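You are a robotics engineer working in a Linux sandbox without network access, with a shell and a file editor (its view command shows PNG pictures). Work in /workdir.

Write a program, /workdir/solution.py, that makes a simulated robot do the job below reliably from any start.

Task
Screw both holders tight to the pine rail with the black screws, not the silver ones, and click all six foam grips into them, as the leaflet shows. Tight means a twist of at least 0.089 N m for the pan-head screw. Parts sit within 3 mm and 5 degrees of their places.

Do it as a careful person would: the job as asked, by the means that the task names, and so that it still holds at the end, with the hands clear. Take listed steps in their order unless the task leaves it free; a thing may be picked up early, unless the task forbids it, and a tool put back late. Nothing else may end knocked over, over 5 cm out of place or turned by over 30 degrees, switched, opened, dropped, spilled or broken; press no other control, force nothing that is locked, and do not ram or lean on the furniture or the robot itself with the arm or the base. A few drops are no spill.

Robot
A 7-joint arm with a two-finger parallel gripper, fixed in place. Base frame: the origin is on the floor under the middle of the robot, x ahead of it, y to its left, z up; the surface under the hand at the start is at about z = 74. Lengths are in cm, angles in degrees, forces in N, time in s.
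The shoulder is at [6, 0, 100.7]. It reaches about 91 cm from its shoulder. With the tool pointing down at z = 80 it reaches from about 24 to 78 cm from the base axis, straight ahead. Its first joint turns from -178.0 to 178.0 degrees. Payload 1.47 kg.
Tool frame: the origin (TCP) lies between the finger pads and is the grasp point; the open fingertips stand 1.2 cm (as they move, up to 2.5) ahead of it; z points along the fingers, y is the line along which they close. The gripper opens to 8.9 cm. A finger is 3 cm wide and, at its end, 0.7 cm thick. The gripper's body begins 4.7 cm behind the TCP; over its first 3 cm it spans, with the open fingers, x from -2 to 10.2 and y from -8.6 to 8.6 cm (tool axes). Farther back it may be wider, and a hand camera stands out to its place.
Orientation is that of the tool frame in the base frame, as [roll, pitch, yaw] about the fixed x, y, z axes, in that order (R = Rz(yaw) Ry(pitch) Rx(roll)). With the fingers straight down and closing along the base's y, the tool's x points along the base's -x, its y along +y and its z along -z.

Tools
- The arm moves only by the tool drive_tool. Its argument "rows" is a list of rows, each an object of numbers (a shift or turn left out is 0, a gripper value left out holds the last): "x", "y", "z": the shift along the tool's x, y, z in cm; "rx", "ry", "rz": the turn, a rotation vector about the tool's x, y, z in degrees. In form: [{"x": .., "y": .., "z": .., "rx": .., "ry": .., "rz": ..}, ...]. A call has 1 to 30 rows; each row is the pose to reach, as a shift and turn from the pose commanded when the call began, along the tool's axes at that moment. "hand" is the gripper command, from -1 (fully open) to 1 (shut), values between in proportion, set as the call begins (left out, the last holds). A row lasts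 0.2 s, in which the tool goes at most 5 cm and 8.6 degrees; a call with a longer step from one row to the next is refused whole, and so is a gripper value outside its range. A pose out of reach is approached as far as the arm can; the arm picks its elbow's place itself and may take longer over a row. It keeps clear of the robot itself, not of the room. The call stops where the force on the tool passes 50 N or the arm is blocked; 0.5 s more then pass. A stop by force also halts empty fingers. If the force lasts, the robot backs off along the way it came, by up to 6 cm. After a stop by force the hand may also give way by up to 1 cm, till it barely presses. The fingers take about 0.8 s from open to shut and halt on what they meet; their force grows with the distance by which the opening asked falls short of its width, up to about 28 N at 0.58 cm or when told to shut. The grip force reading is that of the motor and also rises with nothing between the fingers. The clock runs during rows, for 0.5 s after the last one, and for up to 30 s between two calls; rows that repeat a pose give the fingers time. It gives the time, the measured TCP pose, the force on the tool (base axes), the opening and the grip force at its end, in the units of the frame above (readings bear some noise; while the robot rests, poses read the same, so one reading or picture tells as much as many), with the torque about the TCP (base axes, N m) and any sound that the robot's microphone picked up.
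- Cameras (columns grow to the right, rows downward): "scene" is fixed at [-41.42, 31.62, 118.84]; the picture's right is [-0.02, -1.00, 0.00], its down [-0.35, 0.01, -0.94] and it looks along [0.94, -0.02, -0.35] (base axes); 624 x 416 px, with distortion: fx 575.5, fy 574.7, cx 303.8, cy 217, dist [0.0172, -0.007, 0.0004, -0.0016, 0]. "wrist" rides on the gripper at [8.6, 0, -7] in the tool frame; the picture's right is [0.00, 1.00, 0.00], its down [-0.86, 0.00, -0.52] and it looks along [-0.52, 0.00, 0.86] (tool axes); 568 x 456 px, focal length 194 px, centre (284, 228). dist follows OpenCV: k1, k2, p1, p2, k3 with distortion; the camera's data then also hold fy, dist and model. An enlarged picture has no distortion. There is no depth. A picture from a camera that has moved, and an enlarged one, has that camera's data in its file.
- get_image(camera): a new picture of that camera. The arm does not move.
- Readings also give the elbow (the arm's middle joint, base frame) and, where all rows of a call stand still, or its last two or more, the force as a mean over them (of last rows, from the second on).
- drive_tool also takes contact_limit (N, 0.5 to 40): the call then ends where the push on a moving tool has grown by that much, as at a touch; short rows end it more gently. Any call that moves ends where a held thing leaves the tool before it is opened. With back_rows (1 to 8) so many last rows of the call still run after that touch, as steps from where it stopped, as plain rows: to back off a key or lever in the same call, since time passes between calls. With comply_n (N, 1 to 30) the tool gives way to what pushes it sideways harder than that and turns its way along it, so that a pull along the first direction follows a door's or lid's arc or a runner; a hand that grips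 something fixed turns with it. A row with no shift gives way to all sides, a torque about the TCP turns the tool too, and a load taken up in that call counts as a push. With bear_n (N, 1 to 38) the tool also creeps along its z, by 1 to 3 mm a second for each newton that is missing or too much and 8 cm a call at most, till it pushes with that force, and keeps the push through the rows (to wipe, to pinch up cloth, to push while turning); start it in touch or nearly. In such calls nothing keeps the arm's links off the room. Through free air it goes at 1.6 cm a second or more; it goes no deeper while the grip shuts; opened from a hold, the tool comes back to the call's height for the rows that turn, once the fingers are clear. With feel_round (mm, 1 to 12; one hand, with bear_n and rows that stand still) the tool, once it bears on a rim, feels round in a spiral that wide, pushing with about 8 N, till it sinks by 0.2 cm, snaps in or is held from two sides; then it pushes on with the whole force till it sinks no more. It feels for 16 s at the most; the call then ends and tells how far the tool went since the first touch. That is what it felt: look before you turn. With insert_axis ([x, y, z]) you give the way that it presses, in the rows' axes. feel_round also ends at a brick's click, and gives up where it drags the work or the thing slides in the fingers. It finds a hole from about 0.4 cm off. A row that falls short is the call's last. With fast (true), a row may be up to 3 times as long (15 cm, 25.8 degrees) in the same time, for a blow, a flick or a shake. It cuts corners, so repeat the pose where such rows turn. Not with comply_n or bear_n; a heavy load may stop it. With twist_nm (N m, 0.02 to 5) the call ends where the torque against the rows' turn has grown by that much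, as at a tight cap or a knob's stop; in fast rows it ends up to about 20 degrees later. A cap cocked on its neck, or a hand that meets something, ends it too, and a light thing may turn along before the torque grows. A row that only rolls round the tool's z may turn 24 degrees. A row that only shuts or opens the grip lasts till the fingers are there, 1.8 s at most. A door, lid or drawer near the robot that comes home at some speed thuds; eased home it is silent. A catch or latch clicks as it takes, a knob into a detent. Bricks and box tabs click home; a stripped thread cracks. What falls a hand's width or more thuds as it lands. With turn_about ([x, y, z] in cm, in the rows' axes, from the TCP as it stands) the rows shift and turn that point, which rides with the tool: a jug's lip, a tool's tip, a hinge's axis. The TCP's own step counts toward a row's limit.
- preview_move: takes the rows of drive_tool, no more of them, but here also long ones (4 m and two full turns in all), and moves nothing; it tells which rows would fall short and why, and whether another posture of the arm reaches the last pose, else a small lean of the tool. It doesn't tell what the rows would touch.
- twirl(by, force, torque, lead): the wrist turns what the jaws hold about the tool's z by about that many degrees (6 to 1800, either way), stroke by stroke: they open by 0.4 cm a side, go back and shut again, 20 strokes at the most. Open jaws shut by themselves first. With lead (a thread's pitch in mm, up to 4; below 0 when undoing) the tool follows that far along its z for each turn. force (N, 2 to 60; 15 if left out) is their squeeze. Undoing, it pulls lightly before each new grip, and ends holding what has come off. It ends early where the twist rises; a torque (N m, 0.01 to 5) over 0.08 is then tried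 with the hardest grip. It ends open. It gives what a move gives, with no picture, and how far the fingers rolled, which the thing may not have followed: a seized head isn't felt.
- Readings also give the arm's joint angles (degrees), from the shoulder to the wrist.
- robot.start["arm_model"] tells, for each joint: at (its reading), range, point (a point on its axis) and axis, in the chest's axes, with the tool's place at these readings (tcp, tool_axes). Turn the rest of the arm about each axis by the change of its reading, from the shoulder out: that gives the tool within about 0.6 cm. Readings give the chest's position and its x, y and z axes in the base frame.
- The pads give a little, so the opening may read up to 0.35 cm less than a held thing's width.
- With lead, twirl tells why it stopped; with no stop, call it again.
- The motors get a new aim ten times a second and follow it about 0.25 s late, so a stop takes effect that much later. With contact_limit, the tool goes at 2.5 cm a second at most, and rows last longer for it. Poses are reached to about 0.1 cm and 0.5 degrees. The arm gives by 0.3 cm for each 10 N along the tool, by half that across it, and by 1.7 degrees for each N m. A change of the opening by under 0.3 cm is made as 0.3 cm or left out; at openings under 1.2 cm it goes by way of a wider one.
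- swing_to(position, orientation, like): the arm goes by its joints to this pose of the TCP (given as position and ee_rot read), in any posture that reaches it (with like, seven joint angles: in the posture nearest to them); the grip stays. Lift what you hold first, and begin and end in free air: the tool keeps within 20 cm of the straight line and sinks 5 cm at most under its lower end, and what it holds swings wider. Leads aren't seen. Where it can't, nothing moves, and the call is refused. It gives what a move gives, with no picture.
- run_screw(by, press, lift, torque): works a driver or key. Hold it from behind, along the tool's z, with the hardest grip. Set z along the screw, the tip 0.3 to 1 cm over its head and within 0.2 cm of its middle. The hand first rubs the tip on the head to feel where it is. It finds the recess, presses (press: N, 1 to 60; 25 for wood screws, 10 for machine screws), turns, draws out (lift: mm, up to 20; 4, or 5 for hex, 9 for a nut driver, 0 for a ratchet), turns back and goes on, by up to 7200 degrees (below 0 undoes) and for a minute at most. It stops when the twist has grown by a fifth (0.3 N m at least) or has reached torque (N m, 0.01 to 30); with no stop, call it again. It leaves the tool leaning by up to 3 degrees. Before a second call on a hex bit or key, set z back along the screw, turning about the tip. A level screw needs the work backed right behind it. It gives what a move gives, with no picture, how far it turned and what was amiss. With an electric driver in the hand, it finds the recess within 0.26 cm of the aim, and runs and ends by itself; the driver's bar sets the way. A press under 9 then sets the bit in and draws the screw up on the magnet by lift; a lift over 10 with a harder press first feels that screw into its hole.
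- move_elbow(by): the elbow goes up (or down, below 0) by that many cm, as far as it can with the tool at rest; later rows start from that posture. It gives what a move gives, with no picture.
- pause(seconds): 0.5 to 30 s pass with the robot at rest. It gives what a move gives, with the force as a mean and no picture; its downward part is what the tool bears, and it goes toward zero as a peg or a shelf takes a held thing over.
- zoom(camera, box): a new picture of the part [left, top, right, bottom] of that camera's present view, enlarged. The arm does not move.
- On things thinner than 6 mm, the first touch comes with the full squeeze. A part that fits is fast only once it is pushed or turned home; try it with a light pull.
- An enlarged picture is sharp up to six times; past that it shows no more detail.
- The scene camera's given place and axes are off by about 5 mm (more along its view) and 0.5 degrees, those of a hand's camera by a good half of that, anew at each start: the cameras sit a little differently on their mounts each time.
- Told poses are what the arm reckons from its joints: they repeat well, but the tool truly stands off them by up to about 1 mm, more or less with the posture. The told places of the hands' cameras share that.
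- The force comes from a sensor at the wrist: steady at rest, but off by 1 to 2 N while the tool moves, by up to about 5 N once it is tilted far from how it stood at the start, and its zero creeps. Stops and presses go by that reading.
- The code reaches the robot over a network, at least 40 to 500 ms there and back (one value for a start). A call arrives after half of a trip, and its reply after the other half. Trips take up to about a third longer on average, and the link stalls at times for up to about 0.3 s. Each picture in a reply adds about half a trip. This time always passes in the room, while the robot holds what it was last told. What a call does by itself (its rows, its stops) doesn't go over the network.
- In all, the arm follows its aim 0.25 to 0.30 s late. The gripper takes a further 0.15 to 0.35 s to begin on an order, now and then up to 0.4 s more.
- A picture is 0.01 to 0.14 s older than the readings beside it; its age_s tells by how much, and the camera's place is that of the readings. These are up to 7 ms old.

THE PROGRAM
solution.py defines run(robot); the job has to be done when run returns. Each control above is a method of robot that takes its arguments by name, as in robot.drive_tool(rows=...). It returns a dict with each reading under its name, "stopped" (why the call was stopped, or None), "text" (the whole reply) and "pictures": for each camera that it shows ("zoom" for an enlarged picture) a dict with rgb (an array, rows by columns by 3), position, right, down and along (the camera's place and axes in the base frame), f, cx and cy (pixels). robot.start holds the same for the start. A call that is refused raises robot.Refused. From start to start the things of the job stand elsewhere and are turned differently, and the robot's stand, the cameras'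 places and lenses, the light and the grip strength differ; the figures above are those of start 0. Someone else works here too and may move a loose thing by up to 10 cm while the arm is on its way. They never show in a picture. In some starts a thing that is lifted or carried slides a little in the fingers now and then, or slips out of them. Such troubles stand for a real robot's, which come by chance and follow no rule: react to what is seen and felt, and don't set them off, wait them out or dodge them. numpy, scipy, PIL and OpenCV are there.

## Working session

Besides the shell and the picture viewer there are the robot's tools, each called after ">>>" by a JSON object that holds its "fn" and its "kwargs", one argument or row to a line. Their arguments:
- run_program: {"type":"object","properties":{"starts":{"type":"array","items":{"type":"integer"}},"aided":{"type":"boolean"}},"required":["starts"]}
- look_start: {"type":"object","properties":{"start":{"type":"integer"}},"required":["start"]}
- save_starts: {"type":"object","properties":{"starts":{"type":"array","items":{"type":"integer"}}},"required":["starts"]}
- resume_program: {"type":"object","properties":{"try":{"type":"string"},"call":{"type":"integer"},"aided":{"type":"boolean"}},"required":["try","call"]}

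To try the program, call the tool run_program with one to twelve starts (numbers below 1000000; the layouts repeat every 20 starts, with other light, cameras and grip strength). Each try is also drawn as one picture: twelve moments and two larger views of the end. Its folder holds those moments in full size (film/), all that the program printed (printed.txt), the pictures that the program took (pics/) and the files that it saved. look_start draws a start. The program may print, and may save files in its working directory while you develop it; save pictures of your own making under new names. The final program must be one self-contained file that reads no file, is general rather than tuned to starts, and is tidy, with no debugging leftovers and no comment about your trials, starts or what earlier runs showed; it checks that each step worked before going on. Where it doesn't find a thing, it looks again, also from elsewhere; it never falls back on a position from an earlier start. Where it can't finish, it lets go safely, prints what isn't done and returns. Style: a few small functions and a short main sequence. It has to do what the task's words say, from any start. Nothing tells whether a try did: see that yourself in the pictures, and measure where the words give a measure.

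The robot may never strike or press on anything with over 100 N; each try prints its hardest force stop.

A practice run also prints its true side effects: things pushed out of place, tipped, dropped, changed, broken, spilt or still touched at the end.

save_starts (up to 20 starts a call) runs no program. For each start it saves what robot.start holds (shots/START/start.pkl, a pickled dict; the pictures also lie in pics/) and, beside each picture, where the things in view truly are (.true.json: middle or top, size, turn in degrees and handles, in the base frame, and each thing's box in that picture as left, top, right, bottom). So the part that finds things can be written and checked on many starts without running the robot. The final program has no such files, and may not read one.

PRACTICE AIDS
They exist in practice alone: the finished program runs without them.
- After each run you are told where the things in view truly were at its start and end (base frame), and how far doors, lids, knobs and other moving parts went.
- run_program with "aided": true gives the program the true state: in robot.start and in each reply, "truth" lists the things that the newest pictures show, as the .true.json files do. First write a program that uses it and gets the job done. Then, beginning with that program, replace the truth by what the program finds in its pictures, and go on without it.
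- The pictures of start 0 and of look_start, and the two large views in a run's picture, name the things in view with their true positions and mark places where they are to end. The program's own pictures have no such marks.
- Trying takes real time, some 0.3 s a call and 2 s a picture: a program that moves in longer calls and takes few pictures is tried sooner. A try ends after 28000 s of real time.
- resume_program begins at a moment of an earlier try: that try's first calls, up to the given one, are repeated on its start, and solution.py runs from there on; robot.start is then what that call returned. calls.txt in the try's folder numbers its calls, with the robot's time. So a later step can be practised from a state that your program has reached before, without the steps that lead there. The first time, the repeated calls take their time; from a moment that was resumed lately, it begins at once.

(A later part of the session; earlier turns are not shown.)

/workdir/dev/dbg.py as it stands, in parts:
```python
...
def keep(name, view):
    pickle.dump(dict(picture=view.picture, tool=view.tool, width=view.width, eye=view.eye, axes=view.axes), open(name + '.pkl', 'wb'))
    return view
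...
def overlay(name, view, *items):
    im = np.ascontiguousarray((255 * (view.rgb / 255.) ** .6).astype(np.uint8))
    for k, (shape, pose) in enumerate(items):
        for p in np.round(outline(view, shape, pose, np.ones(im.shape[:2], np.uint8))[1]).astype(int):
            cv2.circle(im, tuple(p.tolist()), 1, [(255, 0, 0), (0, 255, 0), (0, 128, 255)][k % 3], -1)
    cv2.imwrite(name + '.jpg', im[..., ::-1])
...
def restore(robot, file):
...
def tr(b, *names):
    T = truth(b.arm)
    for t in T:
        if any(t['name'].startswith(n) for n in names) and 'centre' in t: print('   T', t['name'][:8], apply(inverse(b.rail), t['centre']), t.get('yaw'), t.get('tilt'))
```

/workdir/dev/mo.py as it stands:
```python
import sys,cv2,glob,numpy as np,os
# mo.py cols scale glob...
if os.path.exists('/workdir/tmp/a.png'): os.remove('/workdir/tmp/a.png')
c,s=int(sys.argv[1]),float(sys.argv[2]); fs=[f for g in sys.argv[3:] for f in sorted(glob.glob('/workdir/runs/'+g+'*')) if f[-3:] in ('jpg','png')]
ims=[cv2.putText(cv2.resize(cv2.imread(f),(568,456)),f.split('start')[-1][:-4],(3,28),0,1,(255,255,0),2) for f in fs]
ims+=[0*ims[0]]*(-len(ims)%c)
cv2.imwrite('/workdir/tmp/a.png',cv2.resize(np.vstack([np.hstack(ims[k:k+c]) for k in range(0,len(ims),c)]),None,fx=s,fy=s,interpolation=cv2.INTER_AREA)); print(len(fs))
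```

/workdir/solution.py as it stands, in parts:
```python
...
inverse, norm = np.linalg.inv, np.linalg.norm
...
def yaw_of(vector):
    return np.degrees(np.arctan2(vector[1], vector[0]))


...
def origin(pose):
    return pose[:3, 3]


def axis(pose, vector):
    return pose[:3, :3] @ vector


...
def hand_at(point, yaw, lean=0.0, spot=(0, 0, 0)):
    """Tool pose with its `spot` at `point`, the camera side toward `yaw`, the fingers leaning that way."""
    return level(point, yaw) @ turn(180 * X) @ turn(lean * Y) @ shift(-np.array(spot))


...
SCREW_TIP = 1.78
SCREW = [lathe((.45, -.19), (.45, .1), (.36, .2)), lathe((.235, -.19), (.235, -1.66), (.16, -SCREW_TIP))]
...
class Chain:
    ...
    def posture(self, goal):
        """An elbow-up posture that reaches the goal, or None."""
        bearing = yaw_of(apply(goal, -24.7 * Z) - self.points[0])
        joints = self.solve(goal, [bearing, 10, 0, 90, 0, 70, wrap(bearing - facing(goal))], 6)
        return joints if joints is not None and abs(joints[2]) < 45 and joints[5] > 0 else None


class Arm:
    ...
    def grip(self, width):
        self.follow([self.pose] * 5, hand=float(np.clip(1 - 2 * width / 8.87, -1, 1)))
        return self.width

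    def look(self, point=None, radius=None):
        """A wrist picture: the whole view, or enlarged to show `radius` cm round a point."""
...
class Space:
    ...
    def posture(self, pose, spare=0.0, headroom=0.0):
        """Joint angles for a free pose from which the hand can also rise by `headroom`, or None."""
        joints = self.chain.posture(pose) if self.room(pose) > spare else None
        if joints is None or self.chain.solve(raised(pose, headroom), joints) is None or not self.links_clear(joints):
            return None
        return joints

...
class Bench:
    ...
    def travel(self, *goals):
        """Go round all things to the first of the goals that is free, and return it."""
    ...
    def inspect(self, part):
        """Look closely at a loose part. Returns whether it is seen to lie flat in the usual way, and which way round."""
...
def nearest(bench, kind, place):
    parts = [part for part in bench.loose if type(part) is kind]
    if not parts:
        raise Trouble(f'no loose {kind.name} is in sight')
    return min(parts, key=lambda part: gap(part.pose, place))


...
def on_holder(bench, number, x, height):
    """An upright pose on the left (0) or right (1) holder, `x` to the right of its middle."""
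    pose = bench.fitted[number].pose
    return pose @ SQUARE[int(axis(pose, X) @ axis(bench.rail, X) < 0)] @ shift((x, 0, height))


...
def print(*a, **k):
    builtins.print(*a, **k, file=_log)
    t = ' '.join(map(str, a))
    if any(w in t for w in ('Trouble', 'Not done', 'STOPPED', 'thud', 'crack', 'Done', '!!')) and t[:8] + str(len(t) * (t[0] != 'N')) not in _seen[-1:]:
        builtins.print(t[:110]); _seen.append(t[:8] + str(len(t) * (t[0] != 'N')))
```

View /workdir/tmp/a.png

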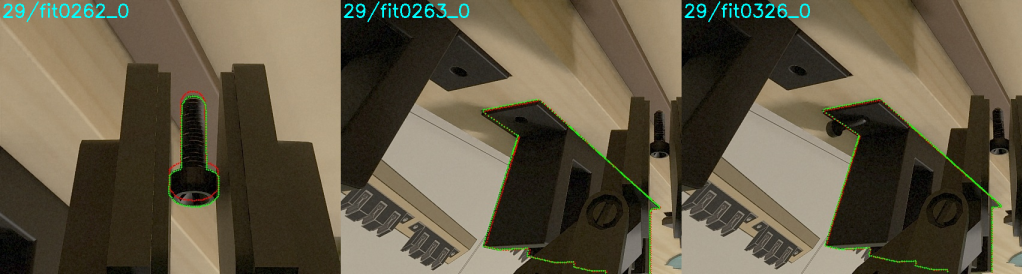

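```bash
cd /workdir; cat > tmp/t.py <<'E'
def run(robot):
    if robot.start['position'][2] < 90:
        b = restore(robot, '/workdir/runs/062_start29/pose0263.pkl'); b.held=None
        tr(b, 'pan'); print(origin(inverse(b.rail)@on_holder(b,0,9.3,SCREW_TIP)))
        b.arm.grip(6)
        for n,x in ((0,9.3),(0,-9.3),(1,-9.3)):
            h=on_holder(b,n,x,SCREW_TIP)
            b.travel(*[hand_at(origin(h), yaw_of(axis(b.rail,Y))+d, 60, (8.6 - 0.19 * 18, 0, 0.98 * 18 - 7)) for d in (0,15,-15)])
            overlay(f'st{n}{x}', keep(f'st{n}{x}', b.arm.look(origin(h), 3)), (SCREW, h))
    else:
        b = restore(robot, '/workdir/runs/062_start29/survey0659.pkl')
        print(b.arm.joints, b.arm.chain.posture(b.arm.pose))
        f=b.arm.follow
        def g(poses, **o):
            r=f(poses, **o); print(b.arm.joints, [l for l in b.arm.rep['text'].splitlines() if 'short' in l or 'row' in l]); return r
        b.arm.follow=g
        try: b.inspect(nearest(b, Screw, b.rail))
        except Trouble as e: print(e)
E
cat src/*.py dev/dbg.py tmp/t.py > solution.py
```

```text
(no output)
```

>>> {"fn": "resume_program", "kwargs": {
  "try": "062_start29",
  "call": 268,
  "aided": true
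}}

```text
start 29: the program ran to its end; ended at 411 s after 18 calls; force stops 0; side effects: none; picture: runs/063_start29/film.png
truly, at the start (base frame, cm): three-slot holder middle [21.8, 35.4, 77.0], turned 120.0 degrees; three-slot holder middle [53.0, 2.9, 77.0], turned -33.0 degrees; foam grip middle [18.8, 55.4, 75.3], turned -64.0 degrees; foam grip middle [19.3, 68.5, 75.3], turned 152.0 degrees; foam grip middle [27.0, 81.7, 75.3], turned -75.0 degrees; foam grip middle [31.5, 76.1, 75.3], turned -17.0 degrees; foam grip middle [12.9, 62.9, 75.3], turned -56.0 degrees; foam grip middle [8.2, 68.7, 75.3], turned 26.0 degrees; pan-head screw middle [43.3, 27.8, 74.3], turned 177.0 degrees; pan-head screw middle [42.4, 21.6, 74.3], turned -77.0 degrees; rack top rail middle [45.5, 42.2, 75.9], turned -45.0 degrees; boxed screw middle [9.1, 55.5, 74.7], turned -147.0 degrees; leaflet middle [55.0, 61.2, 87.3], turned -45.0 degrees; boxed screw middle [7.2, 53.6, 74.7], turned 85.0 degrees; screw carton middle [6.6, 55.6, 74.8], turned -41.0 degrees; boxed screw middle [6.0, 57.9, 74.7], turned -88.0 degrees
truly, at the end (base frame, cm): three-slot holder middle [37.4, 50.2, 80.5], turned 135.0 degrees; three-slot holder middle [53.7, 33.9, 80.5], turned -45.0 degrees; foam grip middle [18.8, 55.4, 75.3], turned -64.0 degrees; foam grip middle [19.3, 68.5, 75.3], turned 152.0 degrees; foam grip middle [27.0, 81.7, 75.3], turned -75.0 degrees; foam grip middle [31.5, 76.1, 75.3], turned -17.0 degrees; foam grip middle [12.9, 62.9, 75.3], turned -56.0 degrees; foam grip middle [8.2, 68.7, 75.3], turned 26.0 degrees; pan-head screw middle [30.8, 56.8, 78.5], turned 151.0 degrees; pan-head screw middle [44.6, 44.0, 78.3], turned -148.0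 degrees; rack top rail middle [45.5, 42.1, 75.9], turned -45.0 degrees; screw block middle [58.5, 7.9, 75.1], turned -45.0 degrees; leaflet middle [55.0, 61.2, 87.3], turned -45.0 degrees; electric cross screwdriver shaft middle [73.0, 20.2, 79.5], turned to 0.0 degrees (shut 0.0, open 360.0); tool block middle [73.0, 20.2, 77.5], turned -22.0 degrees; way bar (green end pushed in: it drives in; red: o middle [72.8, 19.7, 84.8], slid to 0.5 (shut -0.5, open 0.5)
truly, parts that move: way bar (green end pushed in: it drives in; red: o slides from -5 (shut) to 5 (open) mm: 5 at the start, 5 to 5 on the way, 5 at the end; electric cross screwdriver shaft turns from 0 (shut) to 360 (open) degrees: 0 at the start, 0 to 0 on the way, 0 at the end
   T pan-head [-20.65  -0.03   4.52] 151.0 0
   T pan-head [-1.84  0.67  4.32] -148.0 76
[-2.23 -0.11  5.28]
```

>>> {"fn": "resume_program", "kwargs": {
  "try": "062_start29",
  "call": 659
}}

```text
start 29: the program crashed; ended at 848 s after 0 calls; force stops 0; side effects: none; picture: runs/064_start29/film.png
truly, at the start (base frame, cm): three-slot holder middle [21.8, 35.4, 77.0], turned 120.0 degrees; three-slot holder middle [53.0, 2.9, 77.0], turned -33.0 degrees; foam grip middle [18.8, 55.4, 75.3], turned -64.0 degrees; foam grip middle [19.3, 68.5, 75.3], turned 152.0 degrees; foam grip middle [27.0, 81.7, 75.3], turned -75.0 degrees; foam grip middle [31.5, 76.1, 75.3], turned -17.0 degrees; foam grip middle [12.9, 62.9, 75.3], turned -56.0 degrees; foam grip middle [8.2, 68.7, 75.3], turned 26.0 degrees; pan-head screw middle [43.3, 27.8, 74.3], turned 177.0 degrees; pan-head screw middle [42.4, 21.6, 74.3], turned -77.0 degrees; rack top rail middle [45.5, 42.2, 75.9], turned -45.0 degrees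; boxed screw middle [9.1, 55.5, 74.7], turned -147.0 degrees; leaflet middle [55.0, 61.2, 87.3], turned -45.0 degrees; boxed screw middle [7.2, 53.6, 74.7], turned 85.0 degrees; screw carton middle [6.6, 55.6, 74.8], turned -41.0 degrees; boxed screw middle [6.0, 57.9, 74.7], turned -88.0 degrees
truly, at the end (base frame, cm): three-slot holder middle [37.4, 50.2, 80.5], turned 135.0 degrees; three-slot holder middle [53.7, 33.9, 80.5], turned -45.0 degrees; foam grip middle [18.8, 55.4, 75.3], turned -64.0 degrees; foam grip middle [19.3, 68.5, 75.3], turned 152.0 degrees; foam grip middle [27.0, 81.7, 75.3], turned -75.0 degrees; foam grip middle [31.5, 76.1, 75.3], turned -17.0 degrees; foam grip middle [12.9, 62.9, 75.3], turned -56.0 degrees; foam grip middle [8.2, 68.7, 75.3], turned 26.0 degrees; pan-head screw middle [35.8, 32.1, 74.3], turned 15.0 degrees; pan-head screw middle [30.8, 56.8, 78.5], turned 151.0 degrees; electric cross screwdriver middle [72.9, 20.1, 89.9], turned -22.0 degrees; way bar (green end pushed in: it drives in; red: o middle [72.8, 19.7, 84.8], slid to 0.5 (shut -0.5, open 0.5); electric cross screwdriver shaft middle [73.0, 20.2, 79.5], turned to 0.0 degrees (shut 0.0, open 360.0); tool block middle [73.0, 20.2, 77.5], turned -22.0 degrees; screw block middle [58.5, 7.9, 75.1], turned -45.0 degrees
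truly, parts that move: way bar (green end pushed in: it drives in; red: o slides from -5 (shut) to 5 (open) mm: 5 at the start, 5 to 5 on the way, 5 at the end; electric cross screwdriver shaft turns from 0 (shut) to 360 (open) degrees: 0 at the start, 0 to 0 on the way, 0 at the end
Traceback (most recent call last):
  File "solution.py", line 1466, in run
    b = restore(robot, '/workdir/runs/062_start29/survey0659.pkl')
  File "solution.py", line 1404, in restore
    s = pickle.load(open(file, 'rb')); s = s[3] if isinstance(s, tuple) else s
                                           ~^^^
IndexError: tuple index out of range
```

```bash
cd /workdir; python3 dev/mo.py 3 0.65 063_start29/st; sed -i "s#s = pickle.load(open(file, 'rb')); s = s\[3\] if isinstance(s, tuple) else s#s = pickle.load(open(file, 'rb')); s = s[3 if len(s) > 3 else 1] if isinstance(s, tuple) else s#" dev/dbg.py; cat src/*.py dev/dbg.py tmp/t.py > solution.py
```

```text
3
```

View /workdir/tmp/a.png

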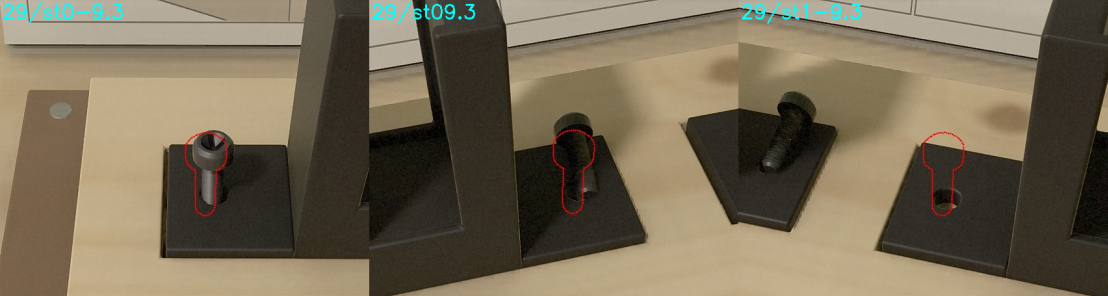

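>>> {"fn": "resume_program", "kwargs": {
  "try": "062_start29",
  "call": 659
}}

```text
start 29: the program ran to its end; ended at 863 s after 12 calls; force stops 0; side effects: none; picture: runs/065_start29/film.png
truly, at the start (base frame, cm): three-slot holder middle [21.8, 35.4, 77.0], turned 120.0 degrees; three-slot holder middle [53.0, 2.9, 77.0], turned -33.0 degrees; foam grip middle [18.8, 55.4, 75.3], turned -64.0 degrees; foam grip middle [19.3, 68.5, 75.3], turned 152.0 degrees; foam grip middle [27.0, 81.7, 75.3], turned -75.0 degrees; foam grip middle [31.5, 76.1, 75.3], turned -17.0 degrees; foam grip middle [12.9, 62.9, 75.3], turned -56.0 degrees; foam grip middle [8.2, 68.7, 75.3], turned 26.0 degrees; pan-head screw middle [43.3, 27.8, 74.3], turned 177.0 degrees; pan-head screw middle [42.4, 21.6, 74.3], turned -77.0 degrees; rack top rail middle [45.5, 42.2, 75.9], turned -45.0 degrees; boxed screw middle [9.1, 55.5, 74.7], turned -147.0 degrees; leaflet middle [55.0, 61.2, 87.3], turned -45.0 degrees; boxed screw middle [7.2, 53.6, 74.7], turned 85.0 degrees; screw carton middle [6.6, 55.6, 74.8], turned -41.0 degrees; boxed screw middle [6.0, 57.9, 74.7], turned -88.0 degrees
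truly, at the end (base frame, cm): three-slot holder middle [37.4, 50.2, 80.5], turned 135.0 degrees; three-slot holder middle [53.7, 33.9, 80.5], turned -45.0 degrees; foam grip middle [18.8, 55.4, 75.3], turned -64.0 degrees; foam grip middle [19.3, 68.5, 75.3], turned 152.0 degrees; foam grip middle [27.0, 81.7, 75.3], turned -75.0 degrees; foam grip middle [31.5, 76.1, 75.3], turned -17.0 degrees; foam grip middle [12.9, 62.9, 75.3], turned -56.0 degrees; foam grip middle [8.2, 68.7, 75.3], turned 26.0 degrees; pan-head screw middle [35.8, 32.1, 74.3], turned 15.0 degrees; pan-head screw middle [30.8, 56.8, 78.5], turned 151.0 degrees; rack top rail middle [45.5, 42.1, 75.9], turned -45.0 degrees; screw block middle [58.5, 7.9, 75.1], turned -45.0 degrees; way bar (green end pushed in: it drives in; red: o middle [72.8, 19.7, 84.8], slid to 0.5 (shut -0.5, open 0.5); electric cross screwdriver middle [72.9, 20.1, 89.9], turned -22.0 degrees; electric cross screwdriver shaft middle [73.0, 20.2, 79.5], turned to 0.0 degrees (shut 0.0, open 360.0); tool block middle [73.0, 20.2, 77.5], turned -22.0 degrees
truly, parts that move: way bar (green end pushed in: it drives in; red: o slides from -5 (shut) to 5 (open) mm: 5 at the start, 5 to 5 on the way, 5 at the end; electric cross screwdriver shaft turns from 0 (shut) to 360 (open) degrees: 0 at the start, 0 to 0 on the way, 0 at the end
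[20.6 54.5 -7.9 21.8  7.1 92.7 -1.6] [18.9  50.85  0.05 28.38  0.2  89.51 -0.27]
[ 50.  -12.1  14.2 154.2  -0.3  27.2  16.8] []
[ 50.1 -11.9  14.3 154.2  -0.3  27.   16.9] []
[ 48.7 -12.7 -18.4 155.   -1.5  26.2 -15.6] []
[ 49.1 -12.2 -18.3 154.2  -1.1  27.2 -16. ] []
  fit 10 screw 2 0.89 [-0.06  0.09 -0.17] [-0.  0.  0.]
```

```bash
cd /workdir && wc -l src/*.py && cat src/c_arm.py src/g_bench.py
```

```text
   96 src/a_geometry.py
   73 src/b_shapes.py
  108 src/c_arm.py
  199 src/d_vision.py
   58 src/e_space.py
  161 src/f_kinds.py
  182 src/g_bench.py
  139 src/h_handling.py
  321 src/i_job.py
 1337 total
# ---------------------------------------------------------------- the arm


class Trouble(Exception):
    """A step did not work."""


class Chain:
    """The arm's kinematics."""

    def __init__(self, start):
        model, chest = start['arm_model'], np.array(start['chest position'])
        self.zero, self.limits = np.array(model['at']), np.array(model['range']).T
        self.points, self.axes = chest + model['point'], np.array([a / norm(a) for a in model['axis']])
        self.tool = shift(chest + model['tcp']) @ turn(turn_of(np.array(model['tool_axes']).T))

    def forward(self, joints):
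        """The tool's pose, and a point and the direction of each joint's axis."""
        pose, points, axes = np.eye(4), [], []
        for point, direction, angle in zip(self.points, self.axes, joints - self.zero):
            points.append(apply(pose, point))
            axes.append(axis(pose, direction))
            pose = pose @ shift(point) @ turn(direction * angle) @ shift(-point)
        return pose @ self.tool, np.array(points), np.array(axes)

    def solve(self, goal, joints, margin=0):
        """Joint angles near the given ones that reach the goal and keep a margin from their limits, or None."""
        for _ in range(30):
            joints = np.clip(joints, self.limits[0] + margin, self.limits[1] - margin)
            pose, points, axes = self.forward(joints)
            miss = np.r_[origin(goal) - origin(pose), 25 * np.radians(turn_of(goal @ inverse(pose)))]
            if norm(miss) < 0.05:
                return joints
            slopes = np.vstack([np.cross(axes, origin(pose) - points).T, 25 * axes.T])
            step = np.degrees(slopes.T @ np.linalg.solve(slopes @ slopes.T + np.eye(6), miss))
            joints = joints + step * min(1, 25 / np.abs(step).max())
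        return None

    def posture(self, goal):
        """An elbow-up posture that reaches the goal, or None."""
        bearing = yaw_of(apply(goal, -24.7 * Z) - self.points[0])
        joints = self.solve(goal, [bearing, 10, 0, 90, 0, 70, wrap(bearing - facing(goal))], 6)
        return joints if joints is not None and abs(joints[2]) < 45 and joints[5] > 0 else None


class Arm:
    """The robot's controls, in terms of poses in the base frame."""

    def __init__(self, robot):
        self.robot, self.chain, self.mount, self.heard = robot, Chain(robot.start), np.zeros(6), ''
        self.note(robot.start)
        self.camera = View(robot.start['pictures']['wrist'], self.mount, self.pose, self.width)

    def note(self, reply):
        self.pose = shift(reply['position'])
        self.pose[:3, :3] = Rotation.from_euler('xyz', reply['ee_rot'], degrees=True).as_matrix()
        self.width, self.squeeze, self.joints = reply['gripper_width'], reply['finger_force'], np.array(reply['joint angles'])
        self.force, self.torque = np.array(reply.get('mean force', reply['force'])), np.array(reply['wrist_torque'])
        self.heard += ''.join(line for line in reply['text'].splitlines() if line.startswith('heard'))
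        return reply['stopped']

    def follow(self, poses, **options):
        """One call through these poses. Returns why it was stopped, or None."""
        moves = [inverse(self.pose) @ pose for pose in poses]
        rows = [dict(zip(('x', 'y', 'z', 'rx', 'ry', 'rz'), np.r_[origin(m), turn_of(m)].tolist())) for m in moves]
        return self.note(self.robot.drive_tool(rows=rows, **options))

    def move(self, *goals, step=4.0, rest=0, **options):
        """Go straight from goal to goal, `step` cm a row. Returns why it was stopped, or None."""
        poses = [pose for leg in zip((self.pose, *goals), goals) for pose in between(*leg, step)] + [goals[-1]] * rest
        for first in range(0, len(poses), 30):
            stopped = self.follow(poses[first:first + 30], **options)
            if stopped or gap(self.pose, poses[first:first + 30][-1]) > 1.5:
                return stopped or 'the arm fell short'
        return None

    def centre(self, goal):
        """Close the last gap to the upright line through a pose."""
        for _ in range(5):
            aim = raised(goal, self.pose[2, 3] - goal[2, 3])
            if gap(self.pose, aim) > 0.05:
                self.move(aim, rest=1)

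    def swing(self, goal, joints):
        """Go by the joints to a posture, if the arm finds a way."""
        angles = Rotation.from_matrix(goal[:3, :3]).as_euler('xyz', degrees=True).tolist()
        with contextlib.suppress(self.robot.Refused):
            self.robot.swing_to(position=origin(goal).tolist(), orientation=angles, like=joints.tolist())
            self.note(self.robot.pause(seconds=0.5))

    def grip(self, width):
        self.follow([self.pose] * 5, hand=float(np.clip(1 - 2 * width / 8.87, -1, 1)))
        return self.width

    def look(self, point=None, radius=None):
        """A wrist picture: the whole view, or enlarged to show `radius` cm round a point."""
        if point is None:
            picture = self.robot.get_image(camera='wrist')['pictures']['wrist']
        else:
            seen = apply(self.camera.tool @ inverse(self.pose), point)
            size = np.array(self.camera.rgb.shape[1::-1])
            half = size / 2 * np.clip(2.3 * radius * self.camera.f / norm(seen - self.camera.eye) / size[1], 1 / 6, 1)
            middle = np.clip(self.camera.pixels(seen), half, size - half)
            corners = np.r_[middle - half, middle + half].round().astype(int).tolist()
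            picture = self.robot.zoom(camera='wrist', box=corners)['pictures']['zoom']
        return View(picture, self.mount, self.pose, self.width)


# ---------------------------------------------------------------- the bench

ASKEW = (1, 1, 0.5, 15, 15, 15)


class Bench:
    """What is known of the workplace, and how the arm gets round it and looks at it."""

    def __init__(self, arm):
        self.arm, self.rail = arm, None
        self.leaflet = self.stand = self.arrival = None
        self.held = self.grasp = self.span = None
        self.loose, self.fitted, self.mistakes = [], [], []

    def things(self, without=None):
        things = [(RAIL + STATION, self.rail), (SHEET, self.rail @ NEXT_LEAFLET @ SHEET_LEAN)]
        things += [(UNSEEN, self.rail)] if self.stand is None else [(SHEET, self.leaflet), (TOOL_BLOCK, self.stand)]
        return things + [(part.shape, part.pose) for part in self.loose + self.fitted if part not in (self.held, without)]

    def space(self, width=None, without=None, load=True):
        things = self.things(without) + [(JIG + [BENCH_TOP], self.rail)]
        points = apply(inverse(self.grasp), cloud(self.held.shape)) if self.held and load else np.zeros((0, 3))
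        return Space(self.arm.chain, things, width or self.arm.width, points)

    def plan(self, space, goals):
        """The first of the goals that can be reached, its posture, and the routes there: direct, or else by way of HOME."""
        arm, home = self.arm, self.rail @ HOME
        for stops, goal in itertools.product(([], [home]), goals):
            poses = [arm.pose, *stops, goal]
            postures = [arm.joints] + [space.posture(pose) for pose in poses[1:]]
            if all(joints is not None for joints in postures):
                routes = [space.route(*leg) for leg in zip(poses, postures, poses[1:], postures[1:])]
                if all(routes):
                    return goal, postures[-1], routes
        raise Trouble('the hand finds no free way')

    def travel(self, *goals):
        """Go round all things to the first of the goals that is free, and return it."""
        arm, space = self.arm, self.space()
        goal, joints, routes = self.plan(space, goals)
        self.arrival, wary = None, {'contact_limit': 6} if self.held else {}
        for route in routes:
            for leg, options in ((route[:1], {}), (route[1:-1], {}), (route[-1:], wary)):
                stopped = (len(leg) > 1 or norm(leg[0] - arm.pose) > 0.1) and arm.move(*leg, step=3.5, rest=1, **options)
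                if stopped:
                    raise Trouble(stopped)
        if not self.held and abs(arm.joints - joints).max() > 12 and space.room(goal) > 2.5:
            arm.swing(goal, joints)
        DEBUG('travel', arm, goal, joints)
        self.arrival = goal
        return goal

    def back_out(self):
        """Leave a tight place: go up, and over to where the last journey ended."""
        arm = self.arm
        arrival = arm.pose if self.arrival is None else self.arrival
        height = max(arrival[2, 3] + 2, arm.pose[2, 3])
        arm.move(*(raised(pose, height - pose[2, 3]) for pose in (arm.pose, arrival)), step=1.5)
        self.arrival = arrival

    def find_rail(self):
        arm = self.arm
        shoulder, height = arm.chain.points[0] * (1, 1, 0), BENCH_HEIGHT + 38
        arm.move(raised(arm.pose, max(height - arm.pose[2, 3], 0)))
        for yaw in yaw_of(origin(arm.pose) - shoulder) + np.array([-10, -45, 25, -80, 60, -25]):
            pose = hand_at(shoulder + 45 * heading(yaw) + height * Z, yaw, 15)
            arm.swing(pose, arm.chain.posture(pose))
            rail, match = find_jig(arm.look())
            if match > 0.45:
                arm.move(rail @ hand_at((0, -8, 35), 90, 15), rest=1)
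                self.rail, match = find_jig(arm.look())
                if match > 0.45 and self.calibrate():
                    return
        raise Trouble('the rail is not in sight')

    def calibrate(self):
        """Find the camera's true mount and the rail's exact place, from its holes seen from several sides."""
        sights, space = [], self.space()
        for point, yaw, lean, numbers in SIGHTINGS:
            pose = self.rail @ hand_at(point, yaw, lean)
            if space.allows(pose):
                self.travel(pose)
                for hole in (HOLES[number] for number in numbers):
                    view = self.arm.look(apply(self.rail, hole), 2.5)
                    off, match = slide_outline(view, PILOT_HOLE, self.rail @ shift(hole), 1.6, 1)
                    sights += [(hole, view, view.pixels(apply(self.rail, hole) + off))] * int(match > 0.6)
                if len(sights) < 3:
                    return False

        def misses(values):
            rail = self.rail @ level(values[6:9], values[9])
            return np.concatenate([values[:6] * 0.02, values[8:9] * 0.5] + [
                (View(view.picture, values[:6], view.tool, view.width).pixels(apply(rail, hole)) - pixel)
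                * norm(apply(rail, hole) - view.eye) / view.f for hole, view, pixel in sights])

        best = least_squares(misses, np.zeros(10), loss='soft_l1', f_scale=0.02)
        DEBUG('calibrated', len(sights), best.x, abs(best.fun).max())
        if len(sights) < 9 or np.median(abs(best.fun)) > 0.04:
            return False
        self.arm.mount, self.rail = best.x[:6], self.rail @ level(best.x[6:9], best.x[9])
        return True

    def viewpoints(self, point, distance, yaws=()):
        """Tool poses that show a point well clear of the fingers, from as nearly above as may be."""
        bearing = yaw_of(point - self.arm.chain.points[0])
        return [hand_at(point, yaw, lean, (8.6 - 0.19 * far, 0, 0.98 * far - 7))
                for lean in (11, 22, 33, 44, 55) for far in (distance, distance + 6, distance + 14)
                for yaw in (*yaws, bearing, bearing - 35, bearing + 35)]

    def find(self, kind, views, known):
        """The likeliest things of a kind that are still to be fitted: on the bench or, if dropped, on the rail."""
        fixed = [(RAIL + STATION[:2] + JIG[kind is Screw:], self.rail), (SHEET, self.rail @ NEXT_LEAFLET @ SHEET_LEAN)]
        seen = search(views, (self.rail @ shift((-3.5, 5.5, 0)), 54.5, 32.2), kind, known + fixed)
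        if self.stand is not None:
            holes = [(SCREW_HEAD, self.rail @ shift(hole)) for hole in HOLES]
            seen += search(views, (raised(self.rail, RAIL_TOP), 24, 4.45), kind, known + holes)
        seen.sort(key=lambda found: 0.25 * sum(gap(found[0].pose, pose) < 1.5 for pose in self.mistakes) - found[1])
        DEBUG('scores', kind.name, np.array([score for _, score in seen[:kind.count + 2]]))
        return [part for part, _ in seen[:kind.count - sum(type(part) is kind for part in self.fitted)]]

    def survey(self, aside=0):
        """Look over the whole bench and list the loose things on it."""
        views, wide = [], []
        for x, y in [(x, -13) for x in (36, 17, -2, -22, -43)] + [(x, 12) for x in (-43, -22, -2, 17, 36)]:
            point = apply(self.rail, (x + aside, y + aside, 0))
            self.travel(*self.viewpoints(point, 41))
            views.append(self.arm.look(point, 21))
            wide += [self.arm.look(point, 60)] if x > 0 else []
        known, found = [(part.shape, part.pose) for part in self.fitted], {}
        for kind in (Leaflet, Driver, Holder, Foam, Screw):
            found[kind] = self.find(kind, views + wide * (kind is Driver), known)
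            known += [(kind.shape + TOOL_BLOCK * (kind is Driver), part.pose) for part in found[kind]]
        DEBUG('survey', self, found, views + wide)
        if self.stand is None:
            if not (found[Leaflet] and found[Driver]):
                raise Trouble('the leaflet or the screwdriver is not in sight')
            self.leaflet, self.stand = found[Leaflet][0].pose, found[Driver][0].pose
        self.loose = found[Driver] + found[Holder] + found[Foam] + found[Screw]

    def fit(self, part, views, guesses, slack, reach, least=0.4):
        """Bring a part's pose up to date from the views. Returns the share of its outline seen, or 0 if under `least`."""
        others = self.things(part)[2:] + [(RAIL, self.rail)] * int(part.pose[2, 3] < BENCH_HEIGHT + 3)
        if self.held not in (None, part):
            others.append((self.held.shape, self.arm.pose @ inverse(self.grasp)))
        pose, share = max((part.fit(views, guess, slack, reach, others) for guess in guesses), key=lambda fit: fit[1])
        DEBUG('fit', self, part, pose, share, views)
        if share < least:
            return 0
        part.pose = pose
        return share

    def two_views(self, part):
        """Close views of a part from its two sides."""
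        point, space, views, yaw = apply(part.pose, part.middle), self.space(), [], facing(self.arm.pose)
        yaw += wrap(part.yaw() - yaw, 180)
        poses = self.viewpoints(point, 17 + part.radius, (yaw, yaw + 180))
        pairs = ([pose @ shift(side * Y) for side in (-base, base)] for base in (10, 4) for pose in poses)
        for pose in next((pair for pair in pairs if all(space.allows(pose, 1, 2) for pose in pair)), []):
            self.travel(pose)
            views.append(self.arm.look(point, part.radius + 0.5))
        if not views:
            self.mistakes.append(part.pose)
            raise Trouble(f'there is no room to look at a {part.name}')
        return views

    def floor(self, part):
        """The height of the bench, the jig or the rail under a part."""
        point = apply(inverse(self.rail) @ part.pose, part.middle)
        tops = [piece[-1, 2] for piece in JIG + RAIL if (abs(point - piece.mean(0)) < np.ptp(piece, axis=0) / 2)[:2].all()]
        return self.rail[2, 3] + max(tops, default=0)

    def inspect(self, part):
        """Look closely at a loose part. Returns whether it is seen to lie flat in the usual way, and which way round."""
        views, floor, reach = self.two_views(part), self.floor(part), min(0.2 * part.radius, 1.5)
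        flat = self.fit(part, views, part.guesses(floor), part.loose, reach)
        askew = flat < 0.7 and self.fit(part, views, part.guesses(floor, part.tilts), ASKEW, reach, max(flat + 0.15, 0.45))
        if not (flat or askew) or not part.has_its_colour(views):
            self.mistakes.append(part.pose)
            raise Trouble(f'a {part.name} is not where it was seen')
        return part.orient(views) and not askew and abs(part.pose[2, 2] - part.rests[0][2, 2]) < 0.1
```

```bash
cd /workdir && cat src/h_handling.py
```

```text
# ---------------------------------------------------------------- handling


def nearest(bench, kind, place):
    parts = [part for part in bench.loose if type(part) is kind]
    if not parts:
        raise Trouble(f'no loose {kind.name} is in sight')
    return min(parts, key=lambda part: gap(part.pose, place))


def lower(arm, goal, force=3.0, beyond=0.0):
    """Come straight down to a pose, gently. Returns how far above it the hand has stopped."""
    for height, step in ((0.5, 0.4), (-beyond, 0.08)):
        if arm.pose[2, 3] > goal[2, 3] + height + 0.1 and arm.move(raised(goal, height), step=step, contact_limit=force):
            break
    return arm.pose[2, 3] - goal[2, 3]


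def hovers(arm, space, part, pose):
    """Poses above a grasp from which nothing hides the part."""
    eye = apply(pose @ inverse(arm.camera.tool), arm.camera.eye)
    heights = part.hover + np.array([0, 2, 5, 9])
    return [raised(pose, height) for height in heights if space.in_sight(apply(part.pose, part.middle), eye + height * Z)]


def grip_part(arm, part, width):
    """Shut the fingers on a hard part, or squeeze a soft one a little. Returns the opening."""
    return arm.grip(width - part.squash if part.squash else 0)


def pick(bench, part, grasp, width, opening):
    """Take a part, the tool at `grasp` in the part's frame, after a last look from just above."""
    arm, planned = bench.arm, part.pose
    arm.grip(opening)
    bench.travel(*hovers(arm, bench.space(opening, part), part, planned @ grasp))
    if not bench.fit(part, [arm.look(apply(planned, part.middle), part.radius)], [planned], part.lying, 0.5, 0.22):
        raise Trouble(f'a {part.name} has been moved')
    arm.move(raised(part.pose @ grasp, part.hover - 0.3), step=1.5)
    above = lower(arm, part.pose @ grasp, 2.5, 0.15 * isinstance(part, Screw))
    DEBUG('lowered', above)
    if above > 0.3:
        raise Trouble(f'the fingers met something beside a {part.name}')
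    grip_part(arm, part, width)
    off = origin(inverse(part.pose @ grasp) @ arm.pose) * (1, 0, 1)
    bench.held, bench.grasp, bench.span = part, grasp @ shift(off), width
    check_grip(bench)
    arm.move(raised(arm.pose, 8 if isinstance(part, Driver) else 2), step=0.7)
    check_grip(bench)


def take(bench, part):
    """Take a part in the plainest way that has room and keeps it in sight."""
    arm, spaces = bench.arm, {}

    def cost(way):
        return way[0] + abs(wrap(facing(way[1]) - yaw_of(origin(way[1]) - arm.chain.points[0]))) / 150

    for spare, (_, pose, width, opening) in itertools.product((0, -0.2), sorted(part.grasps(bench.floor(part)), key=cost)):
        space = spaces[opening] = spaces.get(opening) or bench.space(opening, part)
        if space.allows(pose, spare, 8) and hovers(arm, space, part, pose):
            DEBUG('take', part.name, _, spare, width, opening, axis(inverse(bench.rail) @ pose, Z))
            return pick(bench, part, inverse(part.pose) @ pose, width, opening)
    raise Trouble(f'there is no room to take a {part.name}')


def check_grip(bench):
    if abs(bench.arm.width - bench.span) > 0.5 + bench.held.squash or bench.arm.squeeze < 1.5:
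        raise Trouble(f'the {bench.held.name} is not in the fingers as it should be')


def look_in_hand(bench, least=0.4):
    """See how the held part sits in the fingers now."""
    arm, part = bench.arm, bench.held
    check_grip(bench)
    part.pose = arm.pose @ inverse(bench.grasp)
    if not bench.fit(part, [arm.look(apply(part.pose, part.middle), part.radius)], [part.pose], part.gripped, 0.6, least):
        raise Trouble(f'the {part.name} has shifted in the fingers')
    bench.grasp = inverse(part.pose) @ arm.pose


def carry(bench, places, offset):
    """Bring the held part to an offset (in the rail's axes) from the first of the places that has room; return that."""
    space = bench.space(bench.span + 0.6, load=False)
    places = [place for headroom in (15, 9, 3) for place in places if space.allows(place @ bench.grasp, -0.1, headroom)]
    goals = [shift(axis(bench.rail, offset)) @ place @ bench.grasp for place in places]
    goal = bench.travel(*goals)
    return next(place for place, other in zip(places, goals) if other is goal)


def handy(bench, places):
    """The places, sorted by how little the wrist has to turn to bring the held part there."""
    def spin(place):
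        joints = bench.arm.chain.posture(place @ bench.grasp)
        return 999 if joints is None else abs(joints - bench.arm.joints).max()
    return sorted(places, key=spin)


def release(bench, play=1.0):
    arm, part = bench.arm, bench.held
    part.pose = arm.pose @ inverse(bench.grasp)
    arm.grip(bench.span + play)
    bench.held = None
    arm.move(raised(arm.pose, part.hover + 1), step=1)


def lay_out(bench, near):
    """Lay the held part on a free spot before the rail, if possible so that its fitting grasp has room."""
    part, space = bench.held, bench.space(bench.span + 1)
    points = sorted(itertools.product(range(-28, 25, 4), (-14, -18, -11, -22), (0,)),
                    key=lambda point: norm(apply(bench.rail, point) - origin(near)) + 3 * abs(point[1] + 14))
    rest = part.on_its_side if isinstance(part, Driver) else part.rests[0]
    spots = [bench.rail @ level(point, yaw) @ rest for point in points for yaw in (180, 0, 200, -20, 220, -40, 165, 15)]
    if hasattr(part, 'fitting'):
        empty = bench.space(part.fitting[2], load=False)
        roomy = (spot for spot in spots if empty.allows(raised(spot @ part.fitting[0], 1.2), 1))
        spots = itertools.chain(roomy, spots, (spot @ turn(90 * X) for spot in spots))
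    places = (spot @ quarter for spot in spots for quarter in SQUARE)
    free = (place for place in places if space.allows(raised(place @ bench.grasp, 1.5), 1))
    place = carry(bench, list(itertools.islice(free, 8)), 3 * Z)
    lower(bench.arm, place @ bench.grasp, 2.0, 0.1)
    release(bench)


def take_for_fitting(bench, kind, place):
    """Take a screw or a foam grip from behind; lay it out anew till the hand has room for that."""
    part = nearest(bench, kind, place)
    grasp, width, opening = part.fitting
    for _ in range(5):
        known = bench.inspect(part)
        x, y, _ = apply(inverse(bench.rail), origin(part.pose))
        space = bench.space(opening, part)
        for quarter in SQUARE if known and abs(x) < 30 and y < -8 else ():
            if space.allows(raised(part.pose @ quarter @ grasp, 0.5), 0.3):
                return pick(bench, part, quarter @ grasp, width, opening)
        take(bench, part)
        lay_out(bench, place)
    raise Trouble(f'a {part.name} does not stay as it is laid')
```

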